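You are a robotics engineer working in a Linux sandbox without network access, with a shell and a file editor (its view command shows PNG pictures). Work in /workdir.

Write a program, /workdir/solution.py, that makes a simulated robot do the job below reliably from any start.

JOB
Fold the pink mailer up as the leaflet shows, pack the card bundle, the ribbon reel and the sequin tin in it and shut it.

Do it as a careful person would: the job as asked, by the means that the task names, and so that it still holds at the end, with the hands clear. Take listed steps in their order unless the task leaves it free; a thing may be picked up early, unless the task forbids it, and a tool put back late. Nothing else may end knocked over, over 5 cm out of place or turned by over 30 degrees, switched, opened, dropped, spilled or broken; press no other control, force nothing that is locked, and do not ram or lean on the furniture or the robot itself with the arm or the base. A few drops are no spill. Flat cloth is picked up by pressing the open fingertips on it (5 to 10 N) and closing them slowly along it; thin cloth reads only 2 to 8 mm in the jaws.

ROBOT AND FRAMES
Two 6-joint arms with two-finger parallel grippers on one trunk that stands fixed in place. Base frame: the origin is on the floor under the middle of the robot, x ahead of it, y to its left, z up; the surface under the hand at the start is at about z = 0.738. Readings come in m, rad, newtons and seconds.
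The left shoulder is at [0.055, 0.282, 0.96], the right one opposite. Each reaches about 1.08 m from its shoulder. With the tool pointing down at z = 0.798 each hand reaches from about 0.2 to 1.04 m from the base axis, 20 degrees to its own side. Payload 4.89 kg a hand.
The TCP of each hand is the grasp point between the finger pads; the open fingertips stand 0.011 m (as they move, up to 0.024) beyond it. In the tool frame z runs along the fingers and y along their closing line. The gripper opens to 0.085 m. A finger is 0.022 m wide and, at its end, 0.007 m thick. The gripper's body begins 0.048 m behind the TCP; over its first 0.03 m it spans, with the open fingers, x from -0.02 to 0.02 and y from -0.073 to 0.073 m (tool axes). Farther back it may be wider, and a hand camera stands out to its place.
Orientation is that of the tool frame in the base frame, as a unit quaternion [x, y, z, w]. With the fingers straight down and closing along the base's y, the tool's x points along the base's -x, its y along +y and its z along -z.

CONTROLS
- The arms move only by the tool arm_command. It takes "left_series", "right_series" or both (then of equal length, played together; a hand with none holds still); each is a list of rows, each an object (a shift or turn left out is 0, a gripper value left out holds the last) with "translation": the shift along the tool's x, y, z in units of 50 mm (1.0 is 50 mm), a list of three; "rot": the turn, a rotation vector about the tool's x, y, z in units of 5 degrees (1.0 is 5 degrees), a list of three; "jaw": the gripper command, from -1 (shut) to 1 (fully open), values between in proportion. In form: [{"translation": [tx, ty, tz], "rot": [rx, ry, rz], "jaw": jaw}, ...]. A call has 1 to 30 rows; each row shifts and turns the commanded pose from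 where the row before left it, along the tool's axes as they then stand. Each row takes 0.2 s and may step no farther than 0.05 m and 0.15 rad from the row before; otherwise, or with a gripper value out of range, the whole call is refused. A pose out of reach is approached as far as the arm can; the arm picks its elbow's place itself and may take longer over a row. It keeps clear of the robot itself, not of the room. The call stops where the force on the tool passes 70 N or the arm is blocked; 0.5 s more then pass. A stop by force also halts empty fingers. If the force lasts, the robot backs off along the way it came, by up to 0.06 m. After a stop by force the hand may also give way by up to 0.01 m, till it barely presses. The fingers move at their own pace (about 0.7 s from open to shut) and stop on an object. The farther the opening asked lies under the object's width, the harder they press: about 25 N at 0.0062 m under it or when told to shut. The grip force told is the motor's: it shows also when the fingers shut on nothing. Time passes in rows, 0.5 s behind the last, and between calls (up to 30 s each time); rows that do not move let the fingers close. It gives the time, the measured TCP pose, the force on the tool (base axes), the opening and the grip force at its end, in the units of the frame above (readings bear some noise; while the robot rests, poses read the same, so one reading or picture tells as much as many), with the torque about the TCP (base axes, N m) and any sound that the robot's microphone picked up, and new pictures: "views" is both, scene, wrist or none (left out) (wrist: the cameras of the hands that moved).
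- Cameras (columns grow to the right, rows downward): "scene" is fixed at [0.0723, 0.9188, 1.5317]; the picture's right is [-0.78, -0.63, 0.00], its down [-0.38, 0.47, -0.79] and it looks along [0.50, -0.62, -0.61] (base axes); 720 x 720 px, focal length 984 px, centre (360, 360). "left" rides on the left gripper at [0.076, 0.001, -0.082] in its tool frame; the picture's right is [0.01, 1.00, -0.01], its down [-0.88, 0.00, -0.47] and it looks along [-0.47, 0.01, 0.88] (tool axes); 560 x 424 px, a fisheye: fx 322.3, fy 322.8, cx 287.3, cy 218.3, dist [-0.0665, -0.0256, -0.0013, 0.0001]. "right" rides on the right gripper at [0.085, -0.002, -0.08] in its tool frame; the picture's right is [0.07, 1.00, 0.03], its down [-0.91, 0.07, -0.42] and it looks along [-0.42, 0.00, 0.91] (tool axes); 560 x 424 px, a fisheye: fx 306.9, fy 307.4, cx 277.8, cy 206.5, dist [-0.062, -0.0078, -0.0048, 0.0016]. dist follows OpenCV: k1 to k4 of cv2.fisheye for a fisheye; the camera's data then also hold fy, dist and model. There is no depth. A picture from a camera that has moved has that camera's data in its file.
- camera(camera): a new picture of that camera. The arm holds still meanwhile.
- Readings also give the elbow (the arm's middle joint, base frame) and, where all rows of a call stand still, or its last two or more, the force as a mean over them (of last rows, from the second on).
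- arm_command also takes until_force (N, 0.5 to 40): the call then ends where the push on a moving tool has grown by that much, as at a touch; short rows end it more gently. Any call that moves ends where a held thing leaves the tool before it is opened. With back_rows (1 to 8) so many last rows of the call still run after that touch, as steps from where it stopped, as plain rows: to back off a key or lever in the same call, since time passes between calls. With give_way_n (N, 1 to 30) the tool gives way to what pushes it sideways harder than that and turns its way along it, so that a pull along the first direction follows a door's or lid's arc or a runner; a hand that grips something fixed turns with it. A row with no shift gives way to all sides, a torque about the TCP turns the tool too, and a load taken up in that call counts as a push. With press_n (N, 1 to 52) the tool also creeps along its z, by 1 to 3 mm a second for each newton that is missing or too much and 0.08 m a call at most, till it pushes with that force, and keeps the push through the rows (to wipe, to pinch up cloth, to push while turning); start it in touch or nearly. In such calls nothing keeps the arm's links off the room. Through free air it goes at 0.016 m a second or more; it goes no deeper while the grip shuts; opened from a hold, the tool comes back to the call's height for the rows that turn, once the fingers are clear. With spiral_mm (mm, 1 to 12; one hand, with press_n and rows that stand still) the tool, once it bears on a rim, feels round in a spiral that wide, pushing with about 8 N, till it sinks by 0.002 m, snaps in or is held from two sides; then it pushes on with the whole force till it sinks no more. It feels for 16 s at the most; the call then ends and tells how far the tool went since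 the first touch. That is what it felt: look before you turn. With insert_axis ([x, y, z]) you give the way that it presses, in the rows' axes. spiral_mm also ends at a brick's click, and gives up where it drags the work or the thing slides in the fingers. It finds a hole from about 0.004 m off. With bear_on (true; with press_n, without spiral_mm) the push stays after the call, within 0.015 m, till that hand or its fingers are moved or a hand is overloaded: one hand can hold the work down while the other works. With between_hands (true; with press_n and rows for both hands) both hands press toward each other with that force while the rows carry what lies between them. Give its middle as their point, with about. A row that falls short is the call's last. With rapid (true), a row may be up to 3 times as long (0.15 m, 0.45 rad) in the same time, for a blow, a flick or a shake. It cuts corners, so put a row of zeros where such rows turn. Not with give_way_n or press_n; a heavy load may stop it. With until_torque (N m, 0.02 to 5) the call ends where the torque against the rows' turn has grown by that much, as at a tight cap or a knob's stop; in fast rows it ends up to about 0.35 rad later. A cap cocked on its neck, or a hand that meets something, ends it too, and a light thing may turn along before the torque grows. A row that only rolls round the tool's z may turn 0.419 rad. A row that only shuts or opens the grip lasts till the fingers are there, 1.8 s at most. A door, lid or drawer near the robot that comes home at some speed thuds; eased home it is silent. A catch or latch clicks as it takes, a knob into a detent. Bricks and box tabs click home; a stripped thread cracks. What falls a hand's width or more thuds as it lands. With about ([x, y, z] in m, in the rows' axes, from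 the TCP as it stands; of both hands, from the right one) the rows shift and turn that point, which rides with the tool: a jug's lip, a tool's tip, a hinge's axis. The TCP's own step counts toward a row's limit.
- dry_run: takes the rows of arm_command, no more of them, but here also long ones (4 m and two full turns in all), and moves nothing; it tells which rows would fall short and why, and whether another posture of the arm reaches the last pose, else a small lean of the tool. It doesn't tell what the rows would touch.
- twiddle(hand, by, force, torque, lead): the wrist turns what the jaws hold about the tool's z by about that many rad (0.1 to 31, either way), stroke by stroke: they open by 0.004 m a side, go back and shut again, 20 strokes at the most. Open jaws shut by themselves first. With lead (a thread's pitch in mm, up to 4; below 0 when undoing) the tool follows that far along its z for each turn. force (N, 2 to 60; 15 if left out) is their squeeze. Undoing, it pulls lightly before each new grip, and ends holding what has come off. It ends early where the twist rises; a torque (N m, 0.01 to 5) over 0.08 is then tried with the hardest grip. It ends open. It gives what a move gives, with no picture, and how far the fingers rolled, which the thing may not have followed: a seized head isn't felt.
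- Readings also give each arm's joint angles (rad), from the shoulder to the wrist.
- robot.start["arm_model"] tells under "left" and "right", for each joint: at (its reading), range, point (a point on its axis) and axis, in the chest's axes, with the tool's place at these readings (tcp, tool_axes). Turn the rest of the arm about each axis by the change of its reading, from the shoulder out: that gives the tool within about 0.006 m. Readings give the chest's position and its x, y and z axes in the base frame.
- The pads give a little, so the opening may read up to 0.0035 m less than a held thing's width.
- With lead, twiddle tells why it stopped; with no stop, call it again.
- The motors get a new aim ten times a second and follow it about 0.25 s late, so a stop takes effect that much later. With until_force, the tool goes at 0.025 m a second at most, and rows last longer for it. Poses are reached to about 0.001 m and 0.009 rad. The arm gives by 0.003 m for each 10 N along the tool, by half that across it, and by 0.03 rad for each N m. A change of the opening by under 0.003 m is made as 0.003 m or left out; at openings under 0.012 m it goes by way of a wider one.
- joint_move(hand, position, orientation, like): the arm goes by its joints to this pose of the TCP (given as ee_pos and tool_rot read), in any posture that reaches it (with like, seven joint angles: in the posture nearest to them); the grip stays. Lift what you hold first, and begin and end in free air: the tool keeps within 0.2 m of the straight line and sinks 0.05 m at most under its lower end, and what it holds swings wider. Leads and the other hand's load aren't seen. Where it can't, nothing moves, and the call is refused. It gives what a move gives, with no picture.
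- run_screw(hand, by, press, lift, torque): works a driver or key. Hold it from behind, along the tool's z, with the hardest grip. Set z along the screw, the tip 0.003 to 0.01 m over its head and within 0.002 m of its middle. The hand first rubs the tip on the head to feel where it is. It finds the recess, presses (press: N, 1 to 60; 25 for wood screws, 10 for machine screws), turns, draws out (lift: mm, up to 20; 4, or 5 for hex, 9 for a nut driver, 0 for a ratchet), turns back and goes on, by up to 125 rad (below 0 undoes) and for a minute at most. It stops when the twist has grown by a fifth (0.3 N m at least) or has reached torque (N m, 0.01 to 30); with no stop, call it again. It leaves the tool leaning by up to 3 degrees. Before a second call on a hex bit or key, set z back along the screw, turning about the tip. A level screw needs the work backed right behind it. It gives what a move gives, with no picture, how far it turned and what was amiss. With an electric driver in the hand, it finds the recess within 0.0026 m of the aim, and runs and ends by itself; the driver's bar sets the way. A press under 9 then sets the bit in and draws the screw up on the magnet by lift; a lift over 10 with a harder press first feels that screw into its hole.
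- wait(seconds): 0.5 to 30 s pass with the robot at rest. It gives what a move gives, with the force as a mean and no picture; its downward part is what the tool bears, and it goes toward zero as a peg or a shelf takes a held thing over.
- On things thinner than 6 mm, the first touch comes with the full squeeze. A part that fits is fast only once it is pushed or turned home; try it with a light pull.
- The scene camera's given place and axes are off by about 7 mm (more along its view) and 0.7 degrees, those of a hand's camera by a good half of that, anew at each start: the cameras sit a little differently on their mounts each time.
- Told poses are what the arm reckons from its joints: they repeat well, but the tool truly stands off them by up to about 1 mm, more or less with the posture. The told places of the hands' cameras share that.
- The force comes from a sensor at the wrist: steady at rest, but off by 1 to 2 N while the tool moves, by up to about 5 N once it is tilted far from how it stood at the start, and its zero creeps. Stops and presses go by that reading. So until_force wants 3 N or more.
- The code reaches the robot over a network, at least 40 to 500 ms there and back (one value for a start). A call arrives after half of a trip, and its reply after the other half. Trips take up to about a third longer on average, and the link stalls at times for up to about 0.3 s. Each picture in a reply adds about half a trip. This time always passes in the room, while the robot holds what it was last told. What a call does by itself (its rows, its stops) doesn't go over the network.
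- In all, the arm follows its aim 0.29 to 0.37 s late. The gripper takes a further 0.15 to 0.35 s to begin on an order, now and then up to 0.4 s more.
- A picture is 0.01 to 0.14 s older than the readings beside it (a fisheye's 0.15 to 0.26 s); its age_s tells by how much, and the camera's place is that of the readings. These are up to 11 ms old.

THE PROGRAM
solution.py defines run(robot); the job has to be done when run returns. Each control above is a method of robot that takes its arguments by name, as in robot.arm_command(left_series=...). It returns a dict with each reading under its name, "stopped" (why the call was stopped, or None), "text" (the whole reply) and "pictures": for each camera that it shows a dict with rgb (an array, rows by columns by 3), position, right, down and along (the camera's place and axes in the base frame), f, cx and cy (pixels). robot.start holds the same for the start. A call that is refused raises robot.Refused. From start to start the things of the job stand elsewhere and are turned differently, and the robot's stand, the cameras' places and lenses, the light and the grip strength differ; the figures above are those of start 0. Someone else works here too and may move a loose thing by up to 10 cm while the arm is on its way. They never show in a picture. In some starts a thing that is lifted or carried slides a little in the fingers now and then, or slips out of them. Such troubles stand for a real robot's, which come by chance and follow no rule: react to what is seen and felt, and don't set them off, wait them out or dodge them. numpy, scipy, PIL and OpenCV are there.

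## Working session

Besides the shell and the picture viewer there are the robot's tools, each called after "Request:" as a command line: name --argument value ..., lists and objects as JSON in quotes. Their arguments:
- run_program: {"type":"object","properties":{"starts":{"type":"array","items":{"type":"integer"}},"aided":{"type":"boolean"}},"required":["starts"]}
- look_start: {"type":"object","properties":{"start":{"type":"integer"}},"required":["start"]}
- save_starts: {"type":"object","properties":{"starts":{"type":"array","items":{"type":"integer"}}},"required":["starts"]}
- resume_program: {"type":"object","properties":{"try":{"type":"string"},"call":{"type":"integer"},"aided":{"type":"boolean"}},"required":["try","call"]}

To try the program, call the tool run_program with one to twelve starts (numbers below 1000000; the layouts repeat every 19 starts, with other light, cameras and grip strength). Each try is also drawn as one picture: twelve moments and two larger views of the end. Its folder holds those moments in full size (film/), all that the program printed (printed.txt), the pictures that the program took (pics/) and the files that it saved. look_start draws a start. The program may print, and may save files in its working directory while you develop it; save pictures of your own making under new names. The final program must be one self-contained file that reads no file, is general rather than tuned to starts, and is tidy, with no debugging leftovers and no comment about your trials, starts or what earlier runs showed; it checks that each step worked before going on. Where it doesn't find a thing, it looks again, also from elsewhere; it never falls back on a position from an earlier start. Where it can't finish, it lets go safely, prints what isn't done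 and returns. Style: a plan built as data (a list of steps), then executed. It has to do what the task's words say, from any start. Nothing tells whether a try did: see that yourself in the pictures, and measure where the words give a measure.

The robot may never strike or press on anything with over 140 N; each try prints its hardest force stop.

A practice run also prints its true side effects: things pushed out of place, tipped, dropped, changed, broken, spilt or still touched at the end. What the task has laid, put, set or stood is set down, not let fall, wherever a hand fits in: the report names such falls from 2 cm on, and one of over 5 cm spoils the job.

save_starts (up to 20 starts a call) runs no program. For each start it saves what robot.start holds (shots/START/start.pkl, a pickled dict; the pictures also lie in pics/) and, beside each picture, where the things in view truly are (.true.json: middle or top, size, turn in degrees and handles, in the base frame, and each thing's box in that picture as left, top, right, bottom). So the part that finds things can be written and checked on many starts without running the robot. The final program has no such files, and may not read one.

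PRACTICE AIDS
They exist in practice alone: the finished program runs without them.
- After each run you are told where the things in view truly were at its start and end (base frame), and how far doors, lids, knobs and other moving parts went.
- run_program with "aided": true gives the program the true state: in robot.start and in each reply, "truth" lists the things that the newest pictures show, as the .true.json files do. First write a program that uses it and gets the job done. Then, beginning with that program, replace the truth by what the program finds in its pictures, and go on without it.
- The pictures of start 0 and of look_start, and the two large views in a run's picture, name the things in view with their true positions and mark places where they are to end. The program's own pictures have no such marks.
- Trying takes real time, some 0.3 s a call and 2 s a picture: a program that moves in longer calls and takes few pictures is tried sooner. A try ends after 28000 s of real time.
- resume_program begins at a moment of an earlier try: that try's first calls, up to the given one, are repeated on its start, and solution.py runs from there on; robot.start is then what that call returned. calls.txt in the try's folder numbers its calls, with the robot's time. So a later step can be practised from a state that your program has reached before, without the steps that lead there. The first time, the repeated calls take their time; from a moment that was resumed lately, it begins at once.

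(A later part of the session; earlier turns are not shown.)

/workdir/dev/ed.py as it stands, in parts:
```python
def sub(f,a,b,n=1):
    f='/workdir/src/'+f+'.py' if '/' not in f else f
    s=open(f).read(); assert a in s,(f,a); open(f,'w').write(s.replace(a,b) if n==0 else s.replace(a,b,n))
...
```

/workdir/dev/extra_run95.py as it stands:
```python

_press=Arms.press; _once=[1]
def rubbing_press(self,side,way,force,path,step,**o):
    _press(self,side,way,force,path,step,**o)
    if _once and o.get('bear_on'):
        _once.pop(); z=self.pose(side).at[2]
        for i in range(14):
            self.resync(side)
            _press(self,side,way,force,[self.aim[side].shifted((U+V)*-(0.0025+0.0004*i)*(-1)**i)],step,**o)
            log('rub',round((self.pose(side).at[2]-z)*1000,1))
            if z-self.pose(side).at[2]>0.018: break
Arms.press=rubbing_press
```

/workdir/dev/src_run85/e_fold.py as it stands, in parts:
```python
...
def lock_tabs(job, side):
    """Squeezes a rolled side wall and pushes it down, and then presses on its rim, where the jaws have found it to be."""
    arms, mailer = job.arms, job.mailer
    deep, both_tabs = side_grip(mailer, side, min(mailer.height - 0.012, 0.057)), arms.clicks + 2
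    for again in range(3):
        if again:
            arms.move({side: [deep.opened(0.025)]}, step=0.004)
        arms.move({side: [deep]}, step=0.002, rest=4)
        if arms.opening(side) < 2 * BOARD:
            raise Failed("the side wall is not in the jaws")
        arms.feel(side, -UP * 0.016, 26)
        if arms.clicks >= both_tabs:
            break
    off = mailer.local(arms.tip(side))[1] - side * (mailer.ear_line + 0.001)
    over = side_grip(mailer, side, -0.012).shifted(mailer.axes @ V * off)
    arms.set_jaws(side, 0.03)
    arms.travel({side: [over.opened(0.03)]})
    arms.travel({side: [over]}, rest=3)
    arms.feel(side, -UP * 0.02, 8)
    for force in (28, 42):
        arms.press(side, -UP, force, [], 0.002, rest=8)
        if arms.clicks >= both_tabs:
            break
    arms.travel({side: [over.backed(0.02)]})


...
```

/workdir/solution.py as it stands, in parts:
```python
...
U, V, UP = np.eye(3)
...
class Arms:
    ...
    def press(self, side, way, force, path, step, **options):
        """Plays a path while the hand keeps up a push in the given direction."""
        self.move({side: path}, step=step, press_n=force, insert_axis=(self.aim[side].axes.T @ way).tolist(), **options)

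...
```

Request:
resume_program --try "092_start237" --call 68 --aided true

```text
start 237: the program ran to its end; ended at 583 s after 117 calls; force stops 0; side effects: none; picture: runs/095_start237/film.png
truly, at the start (base frame, m): pink mailer middle [0.516, 0.183, 0.75], turned -123.0 degrees; card bundle middle [0.715, -0.134, 0.764], turned -173.0 degrees; pink mailer inside top [0.52, 0.181, 0.752], turned -123.0 degrees; ribbon reel middle [0.633, -0.157, 0.763], turned -31.0 degrees; sequin tin middle [0.554, -0.205, 0.762], turned 148.0 degrees; spray bottle middle [0.6, -0.451, 0.883], turned -71.0 degrees; gift board middle [0.654, -0.173, 0.752], turned -69.0 degrees; pink mailer front wall middle [0.439, 0.234, 0.75], turned to 0.0 degrees (shut 90.0, open 0.0); pink mailer left front ear middle [0.509, 0.339, 0.75], turned to -0.0 degrees (shut 90.0, open 0.0); pink mailer left outer wall middle [0.592, 0.299, 0.75], turned to -0.0 degrees (shut 90.0, open 0.0); mug middle [0.752, -0.367, 0.794], turned 167.0 degrees; pink mailer left wall top middle [0.614, 0.331, 0.75], turned to 0.0 degrees (shut 90.0, open 0.0); pink mailer back wall middle [0.594, 0.132, 0.75], turned to -0.0 degrees (shut 90.0, open 0.0); pink mailer left back ear middle [0.662, 0.238, 0.75], turned to 0.0 degrees (shut 90.0, open 0.0); pink mailer left inner wall middle [0.634, 0.363, 0.75], turned to 0.0 degrees (shut 90.0, open 0.0); pink mailer right front ear middle [0.37, 0.128, 0.75], turned to -0.0 degrees (shut 90.0, open 0.0)
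truly, at the end (base frame, m): pink mailer middle [0.607, 0.304, 0.75], turned -89.0 degrees; card bundle middle [0.715, -0.134, 0.764], turned -173.0 degrees; pink mailer inside top [0.611, 0.305, 0.752], turned -89.0 degrees; ribbon reel middle [0.633, -0.157, 0.763], turned -31.0 degrees; sequin tin middle [0.554, -0.205, 0.762], turned 148.0 degrees; pink mailer right lid wing middle [0.669, 0.187, 0.877], turned to 0.3 degrees (shut 90.0, open 0.0); pink mailer left lid wing middle [0.667, 0.423, 0.877], turned to -0.6 degrees (shut 90.0, open 0.0); pink mailer tuck flap middle [0.67, 0.305, 0.965], turned to -0.0 degrees (shut 90.0, open 0.0); pink mailer right wall top middle [0.608, 0.204, 0.821], turned to 81.4 degrees (shut 90.0, open 0.0); pink mailer left wall top middle [0.606, 0.405, 0.82], turned to 93.8 degrees (shut 90.0, open 0.0); pink mailer lid middle [0.668, 0.305, 0.877], turned to -0.5 degrees (shut 90.0, open 0.0); pink mailer right outer wall middle [0.608, 0.201, 0.786], turned to 89.7 degrees (shut 90.0, open 0.0); pink mailer left outer wall middle [0.606, 0.408, 0.786], turned to 89.6 degrees (shut 90.0, open 0.0); pink mailer right inner wall middle [0.608, 0.208, 0.787], turned to 97.9 degrees (shut 90.0, open 0.0); pink mailer right front ear middle [0.576, 0.204, 0.784], turned to 89.5 degrees (shut 90.0, open 0.0); pink mailer left front ear middle [0.574, 0.404, 0.784], turned to 89.5 degrees (shut 90.0, open 0.0)
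truly, parts that move: pink mailer front wall turns from 90 (shut) to 0 (open) degrees: 0 at the start, 0 to 92.3 on the way, 87.1 at the end; pink mailer left front ear turns from 90 (shut) to 0 (open) degrees: -0 at the start, -0 to 158.8 on the way, 89.5 at the end; pink mailer left outer wall turns from 90 (shut) to 0 (open) degrees: -0 at the start, -0 to 93.7 on the way, 89.6 at the end; pink mailer left wall top turns from 90 (shut) to 0 (open) degrees: 0 at the start, 0 to 99.4 on the way, 93.8 at the end; pink mailer back wall turns from 90 (shut) to 0 (open) degrees: -0 at the start, -0 to 89.4 on the way, 87 at the end; pink mailer left back ear turns from 90 (shut) to 0 (open) degrees: 0 at the start, -1.1 to 158.7 on the way, 89.5 at the end; pink mailer left inner wall turns from 90 (shut) to 0 (open) degrees: 0 at the start, 0 to 108.8 on the way, 85.6 at the end; pink mailer right front ear turns from 90 (shut) to 0 (open) degrees: -0 at the start, -0 to 156.7 on the way, 89.5 at the end
Could not fold the left ears in: the holding hand sank too far
```

```bash
cd /workdir && dev/l 237 | grep -v '^rub' | cut -c1-150 | awk 'NR<24 || /^==|FAILED|TROUBLE|seen|click/'
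```

```text
/workdir/runs/095_start237
== fold_ears 1 t=264 call=68 F=68 B=68 Lbe=-1 Rbe=-1 |box(1,0,2) y0 t0 
69 approach:2 l; r o60.4; 
70 approach:6 l; r o60.4; 
71 fold_ears:5 r F(-3,-3,27) e(1,-0,-6) o61.6; 
72 fold_ears:5 r F(-3,-2,31) e(0,2,-1) o61.9; 
73 fold_ears:5 r F(-7,-8,30) e(-2,-2,-0) o62.4; 
74 fold_ears:5 r F(-1,0,30) e(2,3,0) o62.8; 
75 fold_ears:5 r F(-8,-8,30) e(-2,-3,-0) o62.8; 
76 fold_ears:5 r F(-3,2,30) e(2,4,0) o62.4; 
77 fold_ears:5 r F(-8,-10,29) e(-2,-3,-0) o63.1; 
78 fold_ears:5 r F(1,6,30) e(2,4,0) o62.8; 
79 fold_ears:5 r F(-8,-9,31) e(-3,-5,-1) o63.6; 
80 fold_ears:5 r F(4,8,29) e(3,5,0) o62.8; 
81 fold_ears:5 r F(-7,-8,31) e(-3,-5,-1) o64.0; 
82 fold_ears:5 r F(7,8,30) e(4,6,0) o62.8; 
83 fold_ears:5 r F(1,2,21) e(-2,-3,-7) o65.3; 
84 fold_ears:5 r F(5,7,31) e(1,3,-16) o68.8; F=44 B=62 |box(-0,-3,2) y0 t0
85 fold_ears:5 r F(-1,0,4) e(-4,-4,-16) o63.1; F=54 |box(-2,-3,2) y0 t0
TROUBLE Failed('the holding hand sank too far') F=54 B=62 Lbe=-1 Rbe=-1 |box(-2,-3,2) y0 t0 
86 snap:1  taken
87 snap:1  taken
88 snap:1  taken
  seen 502 left back ear=-3/-1 left front ear=-2/0
FAILED fold_ears(1,) call=91 the holding hand sank too far
== fold_ears 1 t=313 call=91 F=54 B=62 Lbe=-1 Rbe=-1 |box(1,1,2) y0 t0 
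  seen 482 left back ear=88/91 left front ear=92/91
== fold_ears -1 t=356 call=105 F=55 B=61 Lfe=91 Lbe=91 Rbe=-1 |box(1,1,2) y0 t0 
  seen 503 right back ear=90/90 right front ear=92/90
== raise_side_wall 1 t=403 call=120 F=55 B=61 Lfe=91 Lbe=90 Rfe=90 Rbe=90 |box(0,1,2) y0 t0 
  seen 398 left outer wall=51/49
== raise_side_wall -1 t=433 call=130 F=68 B=61 Lfe=91 Lbe=91 Lo=49 Lt=1 Li=1 Rfe=89 Rbe=90 |box(1,1,2) y0 t0 
  seen 441 right outer wall=51/49
== roll_side_wall -1 t=463 call=140 F=68 B=62 Lfe=91 Lbe=90 Lo=49 Lt=1 Li=1 Rfe=90 Rbe=96 Ro=49 Rt=1 Ri=1 |box(0,1,2) y0 t0 
167 lock_tabs:20 r F(-4,-3,27); Ro=90 Rt=82 Ri=97 heard: click, click
  seen 459 left front ear=92/84 right outer wall=90/90
== roll_side_wall 1 t=536 call=169 F=87 B=87 Lfe=84 Lbe=83 Lo=47 Lt=1 Li=1 Rfe=90 Rbe=90 Ro=90 Rt=83 Ri=97 |box(1,1,2) y0 t0 
177 lock_tabs:10 l F(1,-2,2) e(1,0,22) o9.2; Lt=82 Li=99 heard: click, click touch
  seen 464 left outer wall=91/90
== end DONE t=582 real=592 call=185 F=89 B=89 Lfe=90 Lbe=90 Lo=90 Lt=94 Li=86 Rfe=90 Rbe=90 Ro=90 Rt=81 Ri=98 |box(0,0,2) y0 t0 
```

```bash
cd /workdir; [ -f dev/extra.py ] && mv dev/extra.py dev/extra_run95.py; for d in runs/085_* runs/092_*; do echo "${d#runs/} $(grep -E ' lock_tabs:' $d/log.txt | grep -E 'click|[LR]t=|lock_tabs:20' | sed -E 's/^[0-9]+ lock_tabs//; s/\[[^]]*\]//g; s/ e\([^)]*\)//; s/ o[0-9.]+;//; s/stops so far.*N//; s/\|box[^a-z]* y[^ ]* t[0-9]+//; s/ (F|B|[LR](fe|be|o|i|w)|lid)=-?[0-9]+//g; s/heard: //; s/ touch//; s/click, click/CC/; s/F\([^,]*,[^,]*,/(/' | tr -s ' ' | tr -d '\n;') END $(grep '^== end' $d/log.txt | grep -oE '[LR]t=[0-9]+' | tr '\n' ' ')"; done
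```

```text
085_start215 :7 r (12) Rt=81 :10 r (5) Rt=72:6 r Rt=80 :7 r (2) CC:20 r (28) Rt=95:7 l (15) Lt=82:10 l (4) Lt=72:6 l Lt=79:7 l CC:20 l (29) Lt=95 END Lt=94 Rt=93 
085_start217 :7 r (17) Rt=71 :10 r Rt=82 CC:20 r (28) Rt=94:7 l (18) Lt=73:10 l Lt=82 CC:20 l (29) Lt=94 END Lt=93 Rt=92 
085_start223 :7 r (12) Rt=75 :10 r (32) Rt=81 CC:20 r (27) Rt=94:7 l (18) Lt=72 :10 l (32) Lt=82 CC:20 l (30) Lt=95 END Lt=93 Rt=92 
085_start224 :7 r (11) Rt=83 :10 r (2) Rt=73:6 r Rt=79 :7 r CC:20 r (29) Rt=94:7 l (15) Lt=81 :10 l (11) Lt=69:6 l Lt=80 CC:20 l (28) Lt=95 END Lt=94 Rt=93 
085_start225 :7 r (15) Rt=71:6 r Rt=76:10 r (2) Rt=78:10 r (4) Rt=80 CC:20 r (29) Rt=94:7 l (18) Lt=72:6 l Lt=76 :10 l Lt=78:15 l Lt=79:18 l (2) CC:20 l (28) Lt=95 END Lt=94 Rt=92 
085_start226 :7 r (13) Rt=74 :6 r Rt=77:7 r (0) Rt=78:7 r (0) Rt=80 :10 r (4) CC:20 r (28) Rt=94:7 l (14) Lt=78:6 l Lt=80:7 l (1) CC:20 l (26) Lt=95 END Lt=94 Rt=92 
085_start227 :7 r (15) Rt=80:10 r (30) CC:20 r (28) Rt=95:7 l (14) Lt=82 :10 l (26) Lt=80 CC:20 l (28) Lt=94 END Lt=94 Rt=94 
085_start228 :7 r (12) Rt=81 :10 r (4) Rt=70 :6 r Rt=78 :7 r Rt=80 :10 r (3) CC :20 r (28) Rt=94 :7 l (15) Lt=81 :10 l (4) Lt=70 :6 l Lt=78 :10 l Lt=80 :7 l (-1) CC :20 l (28) Lt=95  END Lt=94 Rt=92 
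085_start229 :7 r (12) Rt=80 :10 r (4) Rt=70 :6 r Rt=78:10 r (0) Rt=80 CC:20 r (27) Rt=94:7 l (14) Lt=81:10 l (3) Lt=70:6 l Lt=78 :10 l (2) Lt=80 CC:20 l (27) Lt=95 END Lt=94 Rt=92 
085_start230 :7 r (12) Rt=83 :10 r (18) Rt=74 :6 r Rt=86 CC:20 r (29) Rt=94:7 l (16) Lt=82 :10 l (23) CC:20 l (28) Lt=94 END Lt=94 Rt=92 
085_start231 :7 r (13) Rt=83 :10 r (4) Rt=71:6 r Rt=78:7 r CC:20 r (28) Rt=94:7 l (16) Lt=78:10 l (1) Lt=82 CC:20 l (30) Lt=94 END Lt=94 Rt=92 
085_start232 :7 r (10) Rt=84 :10 r (5) Rt=78:6 r Rt=79:7 r (1) Rt=71 :10 r Rt=73:6 r Rt=76:7 r Rt=77:18 r Rt=81 CC:20 r (28) Rt=94:7 l (19) Lt=81 :10 l (26) CC:15 l Lt=82 :20 l (26) Lt=95 END Lt=94 Rt=92 
092_start237 :7 r (12) Rt=71 :10 r Rt=72:6 r Rt=75:6 r Rt=77:18 r Rt=81 CC:20 r (28) Rt=94:7 l (14) Lt=72 :10 l (2) Lt=78:10 l (2) Lt=80:7 l CC:20 l (27) Lt=95 END Lt=94 Rt=92 
092_start246 :7 r (13) Rt=77:6 r Rt=79:7 r CC:20 r (29) Rt=94:7 l (19) Lt=72:6 l Lt=77:10 l Lt=78:18 l (2) Lt=80 CC:20 l (30) Lt=95 END Lt=94 Rt=92 
092_start247 :7 r (10) Rt=82 :10 r (3) Rt=73 :6 r Rt=79:10 r CC:20 r (27) Rt=94:7 l (17) Lt=78 :10 l (34) Lt=82 CC:20 l (29) Lt=94 END Lt=94 Rt=93 
092_start248 :7 r (14) Rt=76:10 r (6) Rt=79:7 r CC:15 r Rt=81:20 r (29) Rt=94:7 l (17) Lt=76:6 l Lt=78:10 l CC:18 l Lt=80:20 l (27) Lt=95 END Lt=94 Rt=92 
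092_start249 :7 r (11) Rt=77 :6 r Rt=80:7 r (1) CC:20 r (28) Rt=94:7 l (16) Lt=72:6 l Lt=76:10 l (2) Lt=78:10 l (2) Lt=80 CC:20 l (28) Lt=95 END Lt=94 Rt=92 
092_start250 :7 r (12) Rt=70 :10 r (34) Rt=82 CC:20 r (28) Rt=95:7 l (16) Lt=80 :10 l (6) Lt=72:6 l Lt=78:10 l CC:18 l Lt=80:20 l (28) Lt=94 END Lt=93 Rt=93 
092_start251 :7 r (11) Rt=83:10 r (3) Rt=76:6 r Rt=71:10 r Rt=78:10 r CC:20 r (28) Rt=94:7 l (18) Lt=83 :6 l (-2) Lt=80 :7 l Lt=73 :10 l (18) Lt=75 :6 l Lt=77:10 l Lt=80 CC:20 l (26) Lt=95 END Lt=94 Rt=92 
092_start252 :7 r (11) Rt=80:10 r (26) CC:20 r (29) Rt=95:7 l (12) Lt=80 :10 l (22) Lt=69:6 l Lt=83 CC:20 l (27) Lt=95 END Lt=94 Rt=93 
092_start253 :7 r (8) Rt=76 :10 r (2) Rt=78:7 r (-0) Rt=80 :10 r (4) CC:20 r (28) Rt=94:7 l (13) Lt=73:10 l (2) Lt=82 CC:20 l (27) Lt=95 END Lt=93 Rt=93 
092_start254 :7 r (13) Rt=74 :10 r Rt=81 CC:20 r (29) Rt=94:7 l (17) Lt=71 :10 l (39) Lt=83 CC:20 l (26) Lt=94 END Lt=93 Rt=92 
092_start255 :7 r (13) Rt=70 :10 r (32) Rt=83 CC :20 r (27) Rt=94 :7 l (16) Lt=73 :10 l (33) Lt=83 CC :20 l (27) Lt=94  END Lt=93 Rt=92 
092_start256 :7 r (12) Rt=72 :10 r (5) Rt=75 :6 r Rt=77 :10 r Rt=78 :10 r Rt=80 CC :20 r (27) Rt=94 :7 l (19) Lt=72 :10 l (41) Lt=85 CC :20 l (28) Lt=92  END Lt=92 Rt=92 
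```

```bash
cd /workdir && python3 - <<'E'
import sys; sys.path.insert(0,'dev')
from ed import *
s=open('src/e_fold.py').read()
if 'for force in (28, 42)' in s:
    sub('e_fold','''    for force in (28, 42):
        arms.press(side, -UP, force, [], 0.002, rest=8)
        if arms.clicks >= both_tabs:
            break
''','''    for force in (28, 35, 42):
        home = arms.clicks >= both_tabs
        arms.press(side, -UP, force, [], 0.002, rest=8)
        if home:
            break
''')
E
grep -A6 "for force in" src/e_fold.py; ls dev/extra.py 2>&1; python3 dev/build.py final && cp solution.py dev/solution_run96.py && rm -rf dev/src_run96 && cp -r src dev/src_run96 && md5sum solution.py && python3 -m pyflakes solution.py; awk 'length>130' solution.py | wc -l
```

```text
    for force in (28, 35, 42):
        home = arms.clicks >= both_tabs
        arms.press(side, -UP, force, [], 0.002, rest=8)
        if home:
            break
    arms.travel({side: [over.backed(0.02)]})

ls: cannot access 'dev/extra.py': No such file or directory
a22813c7918b4c3df333185bbb69e63c  solution.py
0
python3.13: No module named pyflakes
```

Request:
run_program --starts '[257,258,259,260,261,262,263,264,265,266,267,268]'

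```text
start 257: the program ran to its end; ended at 823 s after 247 calls; force stops 0; side effects: none; picture: runs/096_start257/film.png
truly, at the start (base frame, m): pink mailer middle [0.436, 0.124, 0.751], turned -139.0 degrees; card bundle middle [0.562, -0.266, 0.764], turned -124.0 degrees; pink mailer inside top [0.439, 0.121, 0.753], turned -139.0 degrees; ribbon reel middle [0.472, -0.284, 0.763], turned -80.0 degrees; sequin tin middle [0.416, -0.243, 0.764], turned 75.0 degrees; mug middle [0.527, -0.47, 0.8], turned -4.0 degrees; gift board middle [0.496, -0.262, 0.753], turned -94.0 degrees; pink mailer left back ear middle [0.586, 0.139, 0.751], turned to 0.0 degrees (shut 90.0, open 0.0); pink mailer left outer wall middle [0.537, 0.211, 0.751], turned to -0.0 degrees (shut 90.0, open 0.0); pink mailer left wall top middle [0.563, 0.234, 0.751], turned to 0.0 degrees (shut 90.0, open 0.0); pink mailer left inner wall middle [0.59, 0.257, 0.751], turned to 0.0 degrees (shut 90.0, open 0.0); pink mailer left lid wing middle [0.637, 0.065, 0.751], turned to 0.0 degrees (shut 90.0, open 0.0); pink mailer left front ear middle [0.472, 0.271, 0.751], turned to -0.0 degrees (shut 90.0, open 0.0); pink mailer back wall middle [0.495, 0.057, 0.751], turned to -0.0 degrees (shut 90.0, open 0.0); pink mailer lid middle [0.552, -0.009, 0.751], turned to -0.0 degrees (shut 90.0, open 0.0); pink mailer front wall middle [0.378, 0.191, 0.751], turned to 0.0 degrees (shut 90.0, open 0.0)
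truly, at the end (base frame, m): pink mailer right wall top middle [0.565, 0.038, 0.815], turned to 92.7 degrees (shut 90.0, open 0.0); pink mailer left wall top middle [0.524, 0.229, 0.815], turned to 93.8 degrees (shut 90.0, open 0.0); pink mailer right lid wing middle [0.564, 0.049, 0.79], turned to 97.8 degrees (shut 90.0, open 0.0); pink mailer right outer wall middle [0.566, 0.035, 0.783], turned to 89.6 degrees (shut 90.0, open 0.0); pink mailer right inner wall middle [0.564, 0.042, 0.783], turned to 86.7 degrees (shut 90.0, open 0.0); pink mailer left lid wing middle [0.527, 0.219, 0.789], turned to 95.4 degrees (shut 90.0, open 0.0); pink mailer left outer wall middle [0.523, 0.232, 0.783], turned to 89.6 degrees (shut 90.0, open 0.0); pink mailer left inner wall middle [0.525, 0.225, 0.783], turned to 85.6 degrees (shut 90.0, open 0.0); pink mailer lid middle [0.545, 0.134, 0.813], turned to 91.2 degrees (shut 90.0, open 0.0); pink mailer front wall middle [0.488, 0.121, 0.783], turned to 89.2 degrees (shut 90.0, open 0.0); pink mailer back wall middle [0.599, 0.145, 0.783], turned to 91.2 degrees (shut 90.0, open 0.0); gift board middle [0.496, -0.261, 0.753], turned -94.0 degrees; leaflet middle [0.9, 0.041, 0.882], turned -98.0 degrees
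truly, parts that move: pink mailer left back ear turns from 90 (shut) to 0 (open) degrees: 0 at the start, -0.2 to 155.3 on the way, 89.5 at the end; pink mailer left outer wall turns from 90 (shut) to 0 (open) degrees: -0 at the start, -0 to 92.9 on the way, 89.6 at the end; pink mailer left wall top turns from 90 (shut) to 0 (open) degrees: 0 at the start, 0 to 99.4 on the way, 93.8 at the end; pink mailer left inner wall turns from 90 (shut) to 0 (open) degrees: 0 at the start, 0 to 108.5 on the way, 85.6 at the end; pink mailer left lid wing turns from 90 (shut) to 0 (open) degrees: 0 at the start, -0.5 to 161.8 on the way, 95.4 at the end; pink mailer left front ear turns from 90 (shut) to 0 (open) degrees: -0 at the start, -0 to 151.9 on the way, 89.5 at the end; pink mailer back wall turns from 90 (shut) to 0 (open) degrees: -0 at the start, -0 to 134.2 on the way, 91.2 at the end; pink mailer lid turns from 90 (shut) to 0 (open) degrees: -0 at the start, -5.2 to 91.2 on the way, 91.2 at the end
The mailer is folded, packed and shut.

start 258: the program ran to its end; ended at 779 s after 237 calls; force stops 0; side effects: none; picture: runs/096_start258/film.png
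truly, at the start (base frame, m): pink mailer middle [0.531, 0.099, 0.748], turned -157.0 degrees; card bundle middle [0.615, -0.301, 0.761], turned 137.0 degrees; pink mailer inside top [0.533, 0.095, 0.75], turned -157.0 degrees; ribbon reel middle [0.518, -0.309, 0.762], turned 140.0 degrees; sequin tin middle [0.455, -0.292, 0.761], turned -78.0 degrees; gift board middle [0.539, -0.309, 0.75], turned -85.0 degrees; pink mailer left outer wall middle [0.661, 0.153, 0.748], turned to 0.0 degrees (shut 90.0, open 0.0); pink mailer left front ear middle [0.613, 0.241, 0.748], turned to -0.0 degrees (shut 90.0, open 0.0); pink mailer left wall top middle [0.697, 0.168, 0.748], turned to 0.0 degrees (shut 90.0, open 0.0); pink mailer front wall middle [0.493, 0.192, 0.748], turned to 0.0 degrees (shut 90.0, open 0.0); pink mailer right lid wing middle [0.497, -0.131, 0.748], turned to 0.0 degrees (shut 90.0, open 0.0); pink mailer left inner wall middle [0.732, 0.183, 0.748], turned to 0.0 degrees (shut 90.0, open 0.0); pink mailer tuck flap middle [0.644, -0.172, 0.748], turned to -0.0 degrees (shut 90.0, open 0.0); pink mailer left back ear middle [0.689, 0.058, 0.748], turned to 0.0 degrees (shut 90.0, open 0.0); pink mailer back wall middle [0.57, 0.006, 0.748], turned to -0.0 degrees (shut 90.0, open 0.0); pink mailer lid middle [0.608, -0.085, 0.748], turned to 0.0 degrees (shut 90.0, open 0.0)
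truly, at the end (base frame, m): pink mailer right wall top middle [0.586, 0.066, 0.819], turned to 92.4 degrees (shut 90.0, open 0.0); pink mailer left wall top middle [0.537, 0.263, 0.819], turned to 93.9 degrees (shut 90.0, open 0.0); pink mailer right lid wing middle [0.584, 0.076, 0.791], turned to 95.2 degrees (shut 90.0, open 0.0); pink mailer right outer wall middle [0.586, 0.062, 0.784], turned to 89.6 degrees (shut 90.0, open 0.0); pink mailer right inner wall middle [0.585, 0.069, 0.784], turned to 87.0 degrees (shut 90.0, open 0.0); pink mailer left lid wing middle [0.541, 0.252, 0.791], turned to 97.4 degrees (shut 90.0, open 0.0); pink mailer left outer wall middle [0.536, 0.266, 0.784], turned to 89.6 degrees (shut 90.0, open 0.0); pink mailer left inner wall middle [0.538, 0.259, 0.784], turned to 85.5 degrees (shut 90.0, open 0.0); pink mailer lid middle [0.562, 0.164, 0.817], turned to 91.1 degrees (shut 90.0, open 0.0); pink mailer front wall middle [0.498, 0.149, 0.784], turned to 89.3 degrees (shut 90.0, open 0.0); pink mailer back wall middle [0.624, 0.179, 0.784], turned to 91.0 degrees (shut 90.0, open 0.0); gift board middle [0.539, -0.309, 0.75], turned -85.0 degrees
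truly, parts that move: pink mailer left outer wall turns from 90 (shut) to 0 (open) degrees: 0 at the start, 0 to 93.7 on the way, 89.6 at the end; pink mailer left front ear turns from 90 (shut) to 0 (open) degrees: -0 at the start, -0 to 150.4 on the way, 89.6 at the end; pink mailer left wall top turns from 90 (shut) to 0 (open) degrees: 0 at the start, 0 to 99.3 on the way, 93.9 at the end; pink mailer front wall turns from 90 (shut) to 0 (open) degrees: 0 at the start, 0 to 131.1 on the way, 89.3 at the end; pink mailer right lid wing turns from 90 (shut) to 0 (open) degrees: 0 at the start, 0 to 161.5 on the way, 95.2 at the end; pink mailer left inner wall turns from 90 (shut) to 0 (open) degrees: 0 at the start, 0 to 108.1 on the way, 85.5 at the end; pink mailer tuck flap turns from 90 (shut) to 0 (open) degrees: -0 at the start, -0.2 to 115.3 on the way, 88.6 at the end; pink mailer left back ear turns from 90 (shut) to 0 (open) degrees: 0 at the start, -2.5 to 155.2 on the way, 89.6 at the end
The mailer is folded, packed and shut.

start 259: the program ran to its end; ended at 736 s after 217 calls; force stops 0; side effects: none; picture: runs/096_start259/film.png
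truly, at the start (base frame, m): pink mailer middle [0.573, 0.204, 0.737], turned -77.0 degrees; card bundle middle [0.732, -0.002, 0.75], turned 84.0 degrees; pink mailer inside top [0.577, 0.205, 0.739], turned -77.0 degrees; ribbon reel middle [0.771, -0.108, 0.75], turned 51.0 degrees; sequin tin middle [0.8, -0.171, 0.751], turned 123.0 degrees; pink mailer left back ear middle [0.634, 0.35, 0.737], turned to 0.0 degrees (shut 90.0, open 0.0); pink mailer right inner wall middle [0.621, -0.003, 0.737], turned to 0.0 degrees (shut 90.0, open 0.0); pink mailer back wall middle [0.664, 0.225, 0.737], turned to -0.0 degrees (shut 90.0, open 0.0); pink mailer left outer wall middle [0.542, 0.339, 0.737], turned to -0.0 degrees (shut 90.0, open 0.0); pink mailer left wall top middle [0.533, 0.375, 0.737], turned to 0.0 degrees (shut 90.0, open 0.0); pink mailer left lid wing middle [0.727, 0.361, 0.737], turned to 0.0 degrees (shut 90.0, open 0.0); pink mailer right wall top middle [0.613, 0.032, 0.737], turned to 0.0 degrees (shut 90.0, open 0.0); pink mailer lid middle [0.754, 0.246, 0.737], turned to -0.0 degrees (shut 90.0, open 0.0); pink mailer left inner wall middle [0.525, 0.411, 0.737], turned to 0.0 degrees (shut 90.0, open 0.0); pink mailer right front ear middle [0.512, 0.058, 0.737], turned to -0.0 degrees (shut 90.0, open 0.0); pink mailer left front ear middle [0.454, 0.308, 0.737], turned to -0.0 degrees (shut 90.0, open 0.0)
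truly, at the end (base frame, m): pink mailer right wall top middle [0.593, 0.109, 0.805], turned to 92.1 degrees (shut 90.0, open 0.0); pink mailer left wall top middle [0.567, 0.312, 0.805], turned to 93.7 degrees (shut 90.0, open 0.0); pink mailer right lid wing middle [0.593, 0.121, 0.778], turned to 97.8 degrees (shut 90.0, open 0.0); pink mailer right outer wall middle [0.593, 0.106, 0.771], turned to 89.6 degrees (shut 90.0, open 0.0); pink mailer right inner wall middle [0.592, 0.113, 0.771], turned to 87.3 degrees (shut 90.0, open 0.0); pink mailer left lid wing middle [0.57, 0.302, 0.778], turned to 95.6 degrees (shut 90.0, open 0.0); pink mailer left outer wall middle [0.567, 0.315, 0.771], turned to 89.6 degrees (shut 90.0, open 0.0); pink mailer left inner wall middle [0.568, 0.308, 0.771], turned to 85.7 degrees (shut 90.0, open 0.0); pink mailer lid middle [0.58, 0.211, 0.803], turned to 91.2 degrees (shut 90.0, open 0.0); pink mailer front wall middle [0.52, 0.203, 0.771], turned to 89.3 degrees (shut 90.0, open 0.0); pink mailer back wall middle [0.639, 0.218, 0.771], turned to 91.1 degrees (shut 90.0, open 0.0); gift board middle [0.761, -0.077, 0.739], turned 14.0 degrees
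truly, parts that move: pink mailer left back ear turns from 90 (shut) to 0 (open) degrees: 0 at the start, -1.4 to 155 on the way, 89.5 at the end; pink mailer right inner wall turns from 90 (shut) to 0 (open) degrees: 0 at the start, 0 to 105.5 on the way, 87.3 at the end; pink mailer back wall turns from 90 (shut) to 0 (open) degrees: -0 at the start, -0 to 135.3 on the way, 91.1 at the end; pink mailer left outer wall turns from 90 (shut) to 0 (open) degrees: -0 at the start, -0 to 93.8 on the way, 89.6 at the end; pink mailer left wall top turns from 90 (shut) to 0 (open) degrees: 0 at the start, 0 to 99.5 on the way, 93.7 at the end; pink mailer left lid wing turns from 90 (shut) to 0 (open) degrees: 0 at the start, -0.8 to 162.8 on the way, 95.6 at the end; pink mailer right wall top turns from 90 (shut) to 0 (open) degrees: 0 at the start, 0 to 98.7 on the way, 92.1 at the end; pink mailer lid turns from 90 (shut) to 0 (open) degrees: -0 at the start, -7.3 to 91.2 on the way, 91.2 at the end
The mailer is folded, packed and shut.

start 260: the program ran to its end; ended at 778 s after 229 calls; force stops 0; side effects: none; picture: runs/096_start260/film.png
truly, at the start (base frame, m): pink mailer middle [0.544, 0.122, 0.736], turned -63.0 degrees; card bundle middle [0.428, -0.094, 0.748], turned -57.0 degrees; pink mailer inside top [0.547, 0.124, 0.737], turned -63.0 degrees; ribbon reel middle [0.464, -0.178, 0.748], turned -126.0 degrees; sequin tin middle [0.476, -0.238, 0.748], turned -109.0 degrees; pink mailer back wall middle [0.629, 0.166, 0.736], turned to -0.0 degrees (shut 90.0, open 0.0); gift board middle [0.457, -0.158, 0.737], turned 27.0 degrees; pink mailer left back ear middle [0.571, 0.274, 0.736], turned to 0.0 degrees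 (shut 90.0, open 0.0); pink mailer left outer wall middle [0.481, 0.242, 0.736], turned to -0.0 degrees (shut 90.0, open 0.0); pink mailer lid middle [0.712, 0.209, 0.736], turned to -0.0 degrees (shut 90.0, open 0.0); pink mailer right back ear middle [0.683, 0.057, 0.736], turned to 0.0 degrees (shut 90.0, open 0.0); pink mailer left lid wing middle [0.659, 0.311, 0.736], turned to 0.0 degrees (shut 90.0, open 0.0); pink mailer front wall middle [0.459, 0.078, 0.736], turned to 0.0 degrees (shut 90.0, open 0.0); pink mailer left wall top middle [0.463, 0.277, 0.736], turned to 0.0 degrees (shut 90.0, open 0.0); pink mailer right outer wall middle [0.606, 0.002, 0.736], turned to -0.0 degrees (shut 90.0, open 0.0); pink mailer left front ear middle [0.404, 0.187, 0.736], turned to -0.0 degrees (shut 90.0, open 0.0)
truly, at the end (base frame, m): pink mailer right wall top middle [0.609, 0.07, 0.808], turned to 92.4 degrees (shut 90.0, open 0.0); pink mailer left wall top middle [0.558, 0.255, 0.808], turned to 93.7 degrees (shut 90.0, open 0.0); pink mailer right lid wing middle [0.607, 0.081, 0.779], turned to 96.0 degrees (shut 90.0, open 0.0); pink mailer right outer wall middle [0.61, 0.067, 0.772], turned to 89.6 degrees (shut 90.0, open 0.0); pink mailer right inner wall middle [0.608, 0.074, 0.772], turned to 87.1 degrees (shut 90.0, open 0.0); pink mailer left lid wing middle [0.562, 0.244, 0.779], turned to 96.5 degrees (shut 90.0, open 0.0); pink mailer left outer wall middle [0.557, 0.258, 0.772], turned to 89.6 degrees (shut 90.0, open 0.0); pink mailer left inner wall middle [0.559, 0.251, 0.772], turned to 85.7 degrees (shut 90.0, open 0.0); pink mailer lid middle [0.584, 0.163, 0.806], turned to 91.2 degrees (shut 90.0, open 0.0); pink mailer front wall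 middle [0.526, 0.147, 0.771], turned to 89.3 degrees (shut 90.0, open 0.0); pink mailer back wall middle [0.64, 0.178, 0.772], turned to 91.0 degrees (shut 90.0, open 0.0); gift board middle [0.457, -0.158, 0.737], turned 27.0 degrees
truly, parts that move: pink mailer back wall turns from 90 (shut) to 0 (open) degrees: -0 at the start, -0 to 135.6 on the way, 91 at the end; pink mailer left back ear turns from 90 (shut) to 0 (open) degrees: 0 at the start, -1.4 to 151.2 on the way, 89.5 at the end; pink mailer left outer wall turns from 90 (shut) to 0 (open) degrees: -0 at the start, -0 to 93.8 on the way, 89.6 at the end; pink mailer lid turns from 90 (shut) to 0 (open) degrees: -0 at the start, -6.5 to 91.2 on the way, 91.2 at the end; pink mailer right back ear turns from 90 (shut) to 0 (open) degrees: 0 at the start, -1.7 to 157.4 on the way, 89.5 at the end; pink mailer left lid wing turns from 90 (shut) to 0 (open) degrees: 0 at the start, -0.4 to 164.2 on the way, 96.5 at the end; pink mailer front wall turns from 90 (shut) to 0 (open) degrees: 0 at the start, 0 to 116.2 on the way, 89.3 at the end; pink mailer left wall top turns from 90 (shut) to 0 (open) degrees: 0 at the start, 0 to 99.5 on the way, 93.7 at the end
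The mailer is folded, packed and shut.

start 261: the program ran to its end; ended at 940 s after 241 calls; force stops 0; side effects: none; picture: runs/096_start261/film.png
truly, at the start (base frame, m): pink mailer middle [0.395, 0.271, 0.75], turned -69.0 degrees; card bundle middle [0.564, -0.06, 0.763], turned -156.0 degrees; pink mailer inside top [0.399, 0.273, 0.751], turned -69.0 degrees; ribbon reel middle [0.655, -0.066, 0.763], turned 161.0 degrees; sequin tin middle [0.733, -0.036, 0.763], turned 161.0 degrees; pink mailer left lid wing middle [0.535, 0.441, 0.75], turned to 0.0 degrees (shut 90.0, open 0.0); gift board middle [0.64, -0.045, 0.751], turned 107.0 degrees; succulent middle [0.6, -0.299, 0.8], turned -47.0 degrees; pink mailer lid middle [0.574, 0.34, 0.75], turned to -0.0 degrees (shut 90.0, open 0.0); pink mailer left back ear middle [0.442, 0.416, 0.75], turned to 0.0 degrees (shut 90.0, open 0.0); pink mailer tuck flap middle [0.659, 0.373, 0.75], turned to -0.0 degrees (shut 90.0, open 0.0); pink mailer back wall middle [0.486, 0.306, 0.75], turned to -0.0 degrees (shut 90.0, open 0.0); spray bottle middle [0.836, -0.217, 0.883], turned 107.0 degrees; pink mailer right inner wall middle [0.468, 0.083, 0.75], turned to 0.0 degrees (shut 90.0, open 0.0); pink mailer left outer wall middle [0.349, 0.391, 0.75], turned to 0.0 degrees (shut 90.0, open 0.0); pink mailer left wall top middle [0.336, 0.426, 0.75], turned to 0.0 degrees (shut 90.0, open 0.0)
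truly, at the end (base frame, m): pink mailer right wall top middle [0.62, 0.247, 0.817], turned to 92.2 degrees (shut 90.0, open 0.0); pink mailer left wall top middle [0.577, 0.425, 0.817], turned to 93.3 degrees (shut 90.0, open 0.0); pink mailer right lid wing middle [0.618, 0.259, 0.79], turned to 96.7 degrees (shut 90.0, open 0.0); pink mailer right outer wall middle [0.621, 0.244, 0.784], turned to 89.6 degrees (shut 90.0, open 0.0); pink mailer right inner wall middle [0.619, 0.251, 0.784], turned to 87.2 degrees (shut 90.0, open 0.0); pink mailer left lid wing middle [0.581, 0.414, 0.79], turned to 96.8 degrees (shut 90.0, open 0.0); pink mailer left outer wall middle [0.576, 0.428, 0.784], turned to 89.6 degrees (shut 90.0, open 0.0); pink mailer left inner wall middle [0.578, 0.421, 0.784], turned to 86.0 degrees (shut 90.0, open 0.0); pink mailer lid middle [0.599, 0.336, 0.815], turned to 91.1 degrees (shut 90.0, open 0.0); pink mailer front wall middle [0.537, 0.321, 0.783], turned to 89.3 degrees (shut 90.0, open 0.0); pink mailer back wall middle [0.659, 0.351, 0.784], turned to 91.0 degrees (shut 90.0, open 0.0); gift board middle [0.64, -0.046, 0.751], turned 107.0 degrees; purple t-shirt middle [0.601, 0.782, 0.78], its own corners (two of the hem, then the upper outer ends) [[0.677, 0.806, 0.75], [0.609, 0.78, 0.75], [0.529, 0.865, 0.749], [0.674, 0.721, 0.749]], the middle of its top edge [0.515, 0.783, 0.753], 20% lying open; leaflet middle [0.907, 0.34, 0.881], turned -82.0 degrees
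truly, parts that move: pink mailer left lid wing turns from 90 (shut) to 0 (open) degrees: 0 at the start, -0.9 to 164.9 on the way, 96.8 at the end; pink mailer lid turns from 90 (shut) to 0 (open) degrees: -0 at the start, -6.8 to 91.1 on the way, 91.1 at the end; pink mailer left back ear turns from 90 (shut) to 0 (open) degrees: 0 at the start, -1 to 155.4 on the way, 89.6 at the end; pink mailer tuck flap turns from 90 (shut) to 0 (open) degrees: -0 at the start, -0.2 to 115 on the way, 88.5 at the end; pink mailer back wall turns from 90 (shut) to 0 (open) degrees: -0 at the start, -0 to 134.9 on the way, 91 at the end; pink mailer right inner wall turns from 90 (shut) to 0 (open) degrees: 0 at the start, 0 to 109.3 on the way, 87.2 at the end; pink mailer left outer wall turns from 90 (shut) to 0 (open) degrees: 0 at the start, 0 to 93.8 on the way, 89.6 at the end; pink mailer left wall top turns from 90 (shut) to 0 (open) degrees: 0 at the start, 0 to 99.2 on the way, 93.3 at the end
The mailer is folded, packed and shut.

start 262: the program ran to its end; ended at 802 s after 250 calls; force stops 0; side effects: none; picture: runs/096_start262/film.png
truly, at the start (base frame, m): pink mailer middle [0.504, 0.094, 0.739], turned -90.0 degrees; card bundle middle [0.706, -0.159, 0.752], turned -104.0 degrees; pink mailer inside top [0.509, 0.094, 0.74], turned -90.0 degrees; ribbon reel middle [0.586, -0.271, 0.752], turned -3.0 degrees; sequin tin middle [0.614, -0.202, 0.752], turned 159.0 degrees; gift board middle [0.644, -0.21, 0.74], turned -43.0 degrees; pink mailer left back ear middle [0.6, 0.219, 0.739], turned to 0.0 degrees (shut 90.0, open 0.0); pink mailer right inner wall middle [0.503, -0.117, 0.739], turned to 0.0 degrees (shut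 90.0, open 0.0); pink mailer left lid wing middle [0.697, 0.209, 0.739], turned to 0.0 degrees (shut 90.0, open 0.0); pink mailer left outer wall middle [0.505, 0.23, 0.739], turned to 0.0 degrees (shut 90.0, open 0.0); pink mailer left wall top middle [0.506, 0.268, 0.739], turned to 0.0 degrees (shut 90.0, open 0.0); pink mailer left inner wall middle [0.506, 0.306, 0.739], turned to 0.0 degrees (shut 90.0, open 0.0); pink mailer right wall top middle [0.503, -0.08, 0.739], turned to 0.0 degrees (shut 90.0, open 0.0); pink mailer back wall middle [0.601, 0.093, 0.739], turned to -0.0 degrees (shut 90.0, open 0.0); pink mailer lid middle [0.696, 0.093, 0.739], turned to 0.0 degrees (shut 90.0, open 0.0); mug middle [0.589, -0.513, 0.785], turned 166.0 degrees
truly, at the end (base frame, m): pink mailer right wall top middle [0.506, 0.001, 0.808], turned to 92.2 degrees (shut 90.0, open 0.0); pink mailer left wall top middle [0.506, 0.198, 0.808], turned to 93.7 degrees (shut 90.0, open 0.0); pink mailer right lid wing middle [0.507, 0.013, 0.78], turned to 97.2 degrees (shut 90.0, open 0.0); pink mailer right outer wall middle [0.506, -0.002, 0.774], turned to 89.6 degrees (shut 90.0, open 0.0); pink mailer right inner wall middle [0.506, 0.005, 0.774], turned to 87.2 degrees (shut 90.0, open 0.0); pink mailer left lid wing middle [0.507, 0.187, 0.78], turned to 96.3 degrees (shut 90.0, open 0.0); pink mailer left outer wall middle [0.506, 0.201, 0.774], turned to 89.6 degrees (shut 90.0, open 0.0); pink mailer left inner wall middle [0.506, 0.194, 0.773], turned to 85.7 degrees (shut 90.0, open 0.0); pink mailer lid middle [0.506, 0.1, 0.806], turned to 91.2 degrees (shut 90.0, open 0.0); pink mailer front wall middle [0.444, 0.099, 0.773], turned to 89.4 degrees (shut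 90.0, open 0.0); pink mailer tuck flap middle [0.447, 0.099, 0.772], turned to 88.4 degrees (shut 90.0, open 0.0); pink mailer back wall middle [0.567, 0.1, 0.773], turned to 91.0 degrees (shut 90.0, open 0.0); gift board middle [0.644, -0.21, 0.74], turned -43.0 degrees
truly, parts that move: pink mailer left back ear turns from 90 (shut) to 0 (open) degrees: 0 at the start, -0.3 to 152.3 on the way, 89.6 at the end; pink mailer right inner wall turns from 90 (shut) to 0 (open) degrees: 0 at the start, 0 to 103.7 on the way, 87.2 at the end; pink mailer left lid wing turns from 90 (shut) to 0 (open) degrees: 0 at the start, -0.6 to 163.7 on the way, 96.3 at the end; pink mailer left outer wall turns from 90 (shut) to 0 (open) degrees: 0 at the start, 0 to 93.7 on the way, 89.6 at the end; pink mailer left wall top turns from 90 (shut) to 0 (open) degrees: 0 at the start, 0 to 99.5 on the way, 93.7 at the end; pink mailer left inner wall turns from 90 (shut) to 0 (open) degrees: 0 at the start, 0 to 102.4 on the way, 85.7 at the end; pink mailer right wall top turns from 90 (shut) to 0 (open) degrees: 0 at the start, 0 to 99.3 on the way, 92.2 at the end; pink mailer back wall turns from 90 (shut) to 0 (open) degrees: -0 at the start, -0 to 134.4 on the way, 91 at the end
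Could not pack the sequin tin: the sequin tin is not where it was seen
Could not pack the sequin tin: the sequin tin is not where it was seen
Could not pack the sequin tin: the sequin tin is not where it was seen
Could not pack the sequin tin: the sequin tin is not where it was seen
Could not pack the sequin tin: the sequin tin is not where it was seen
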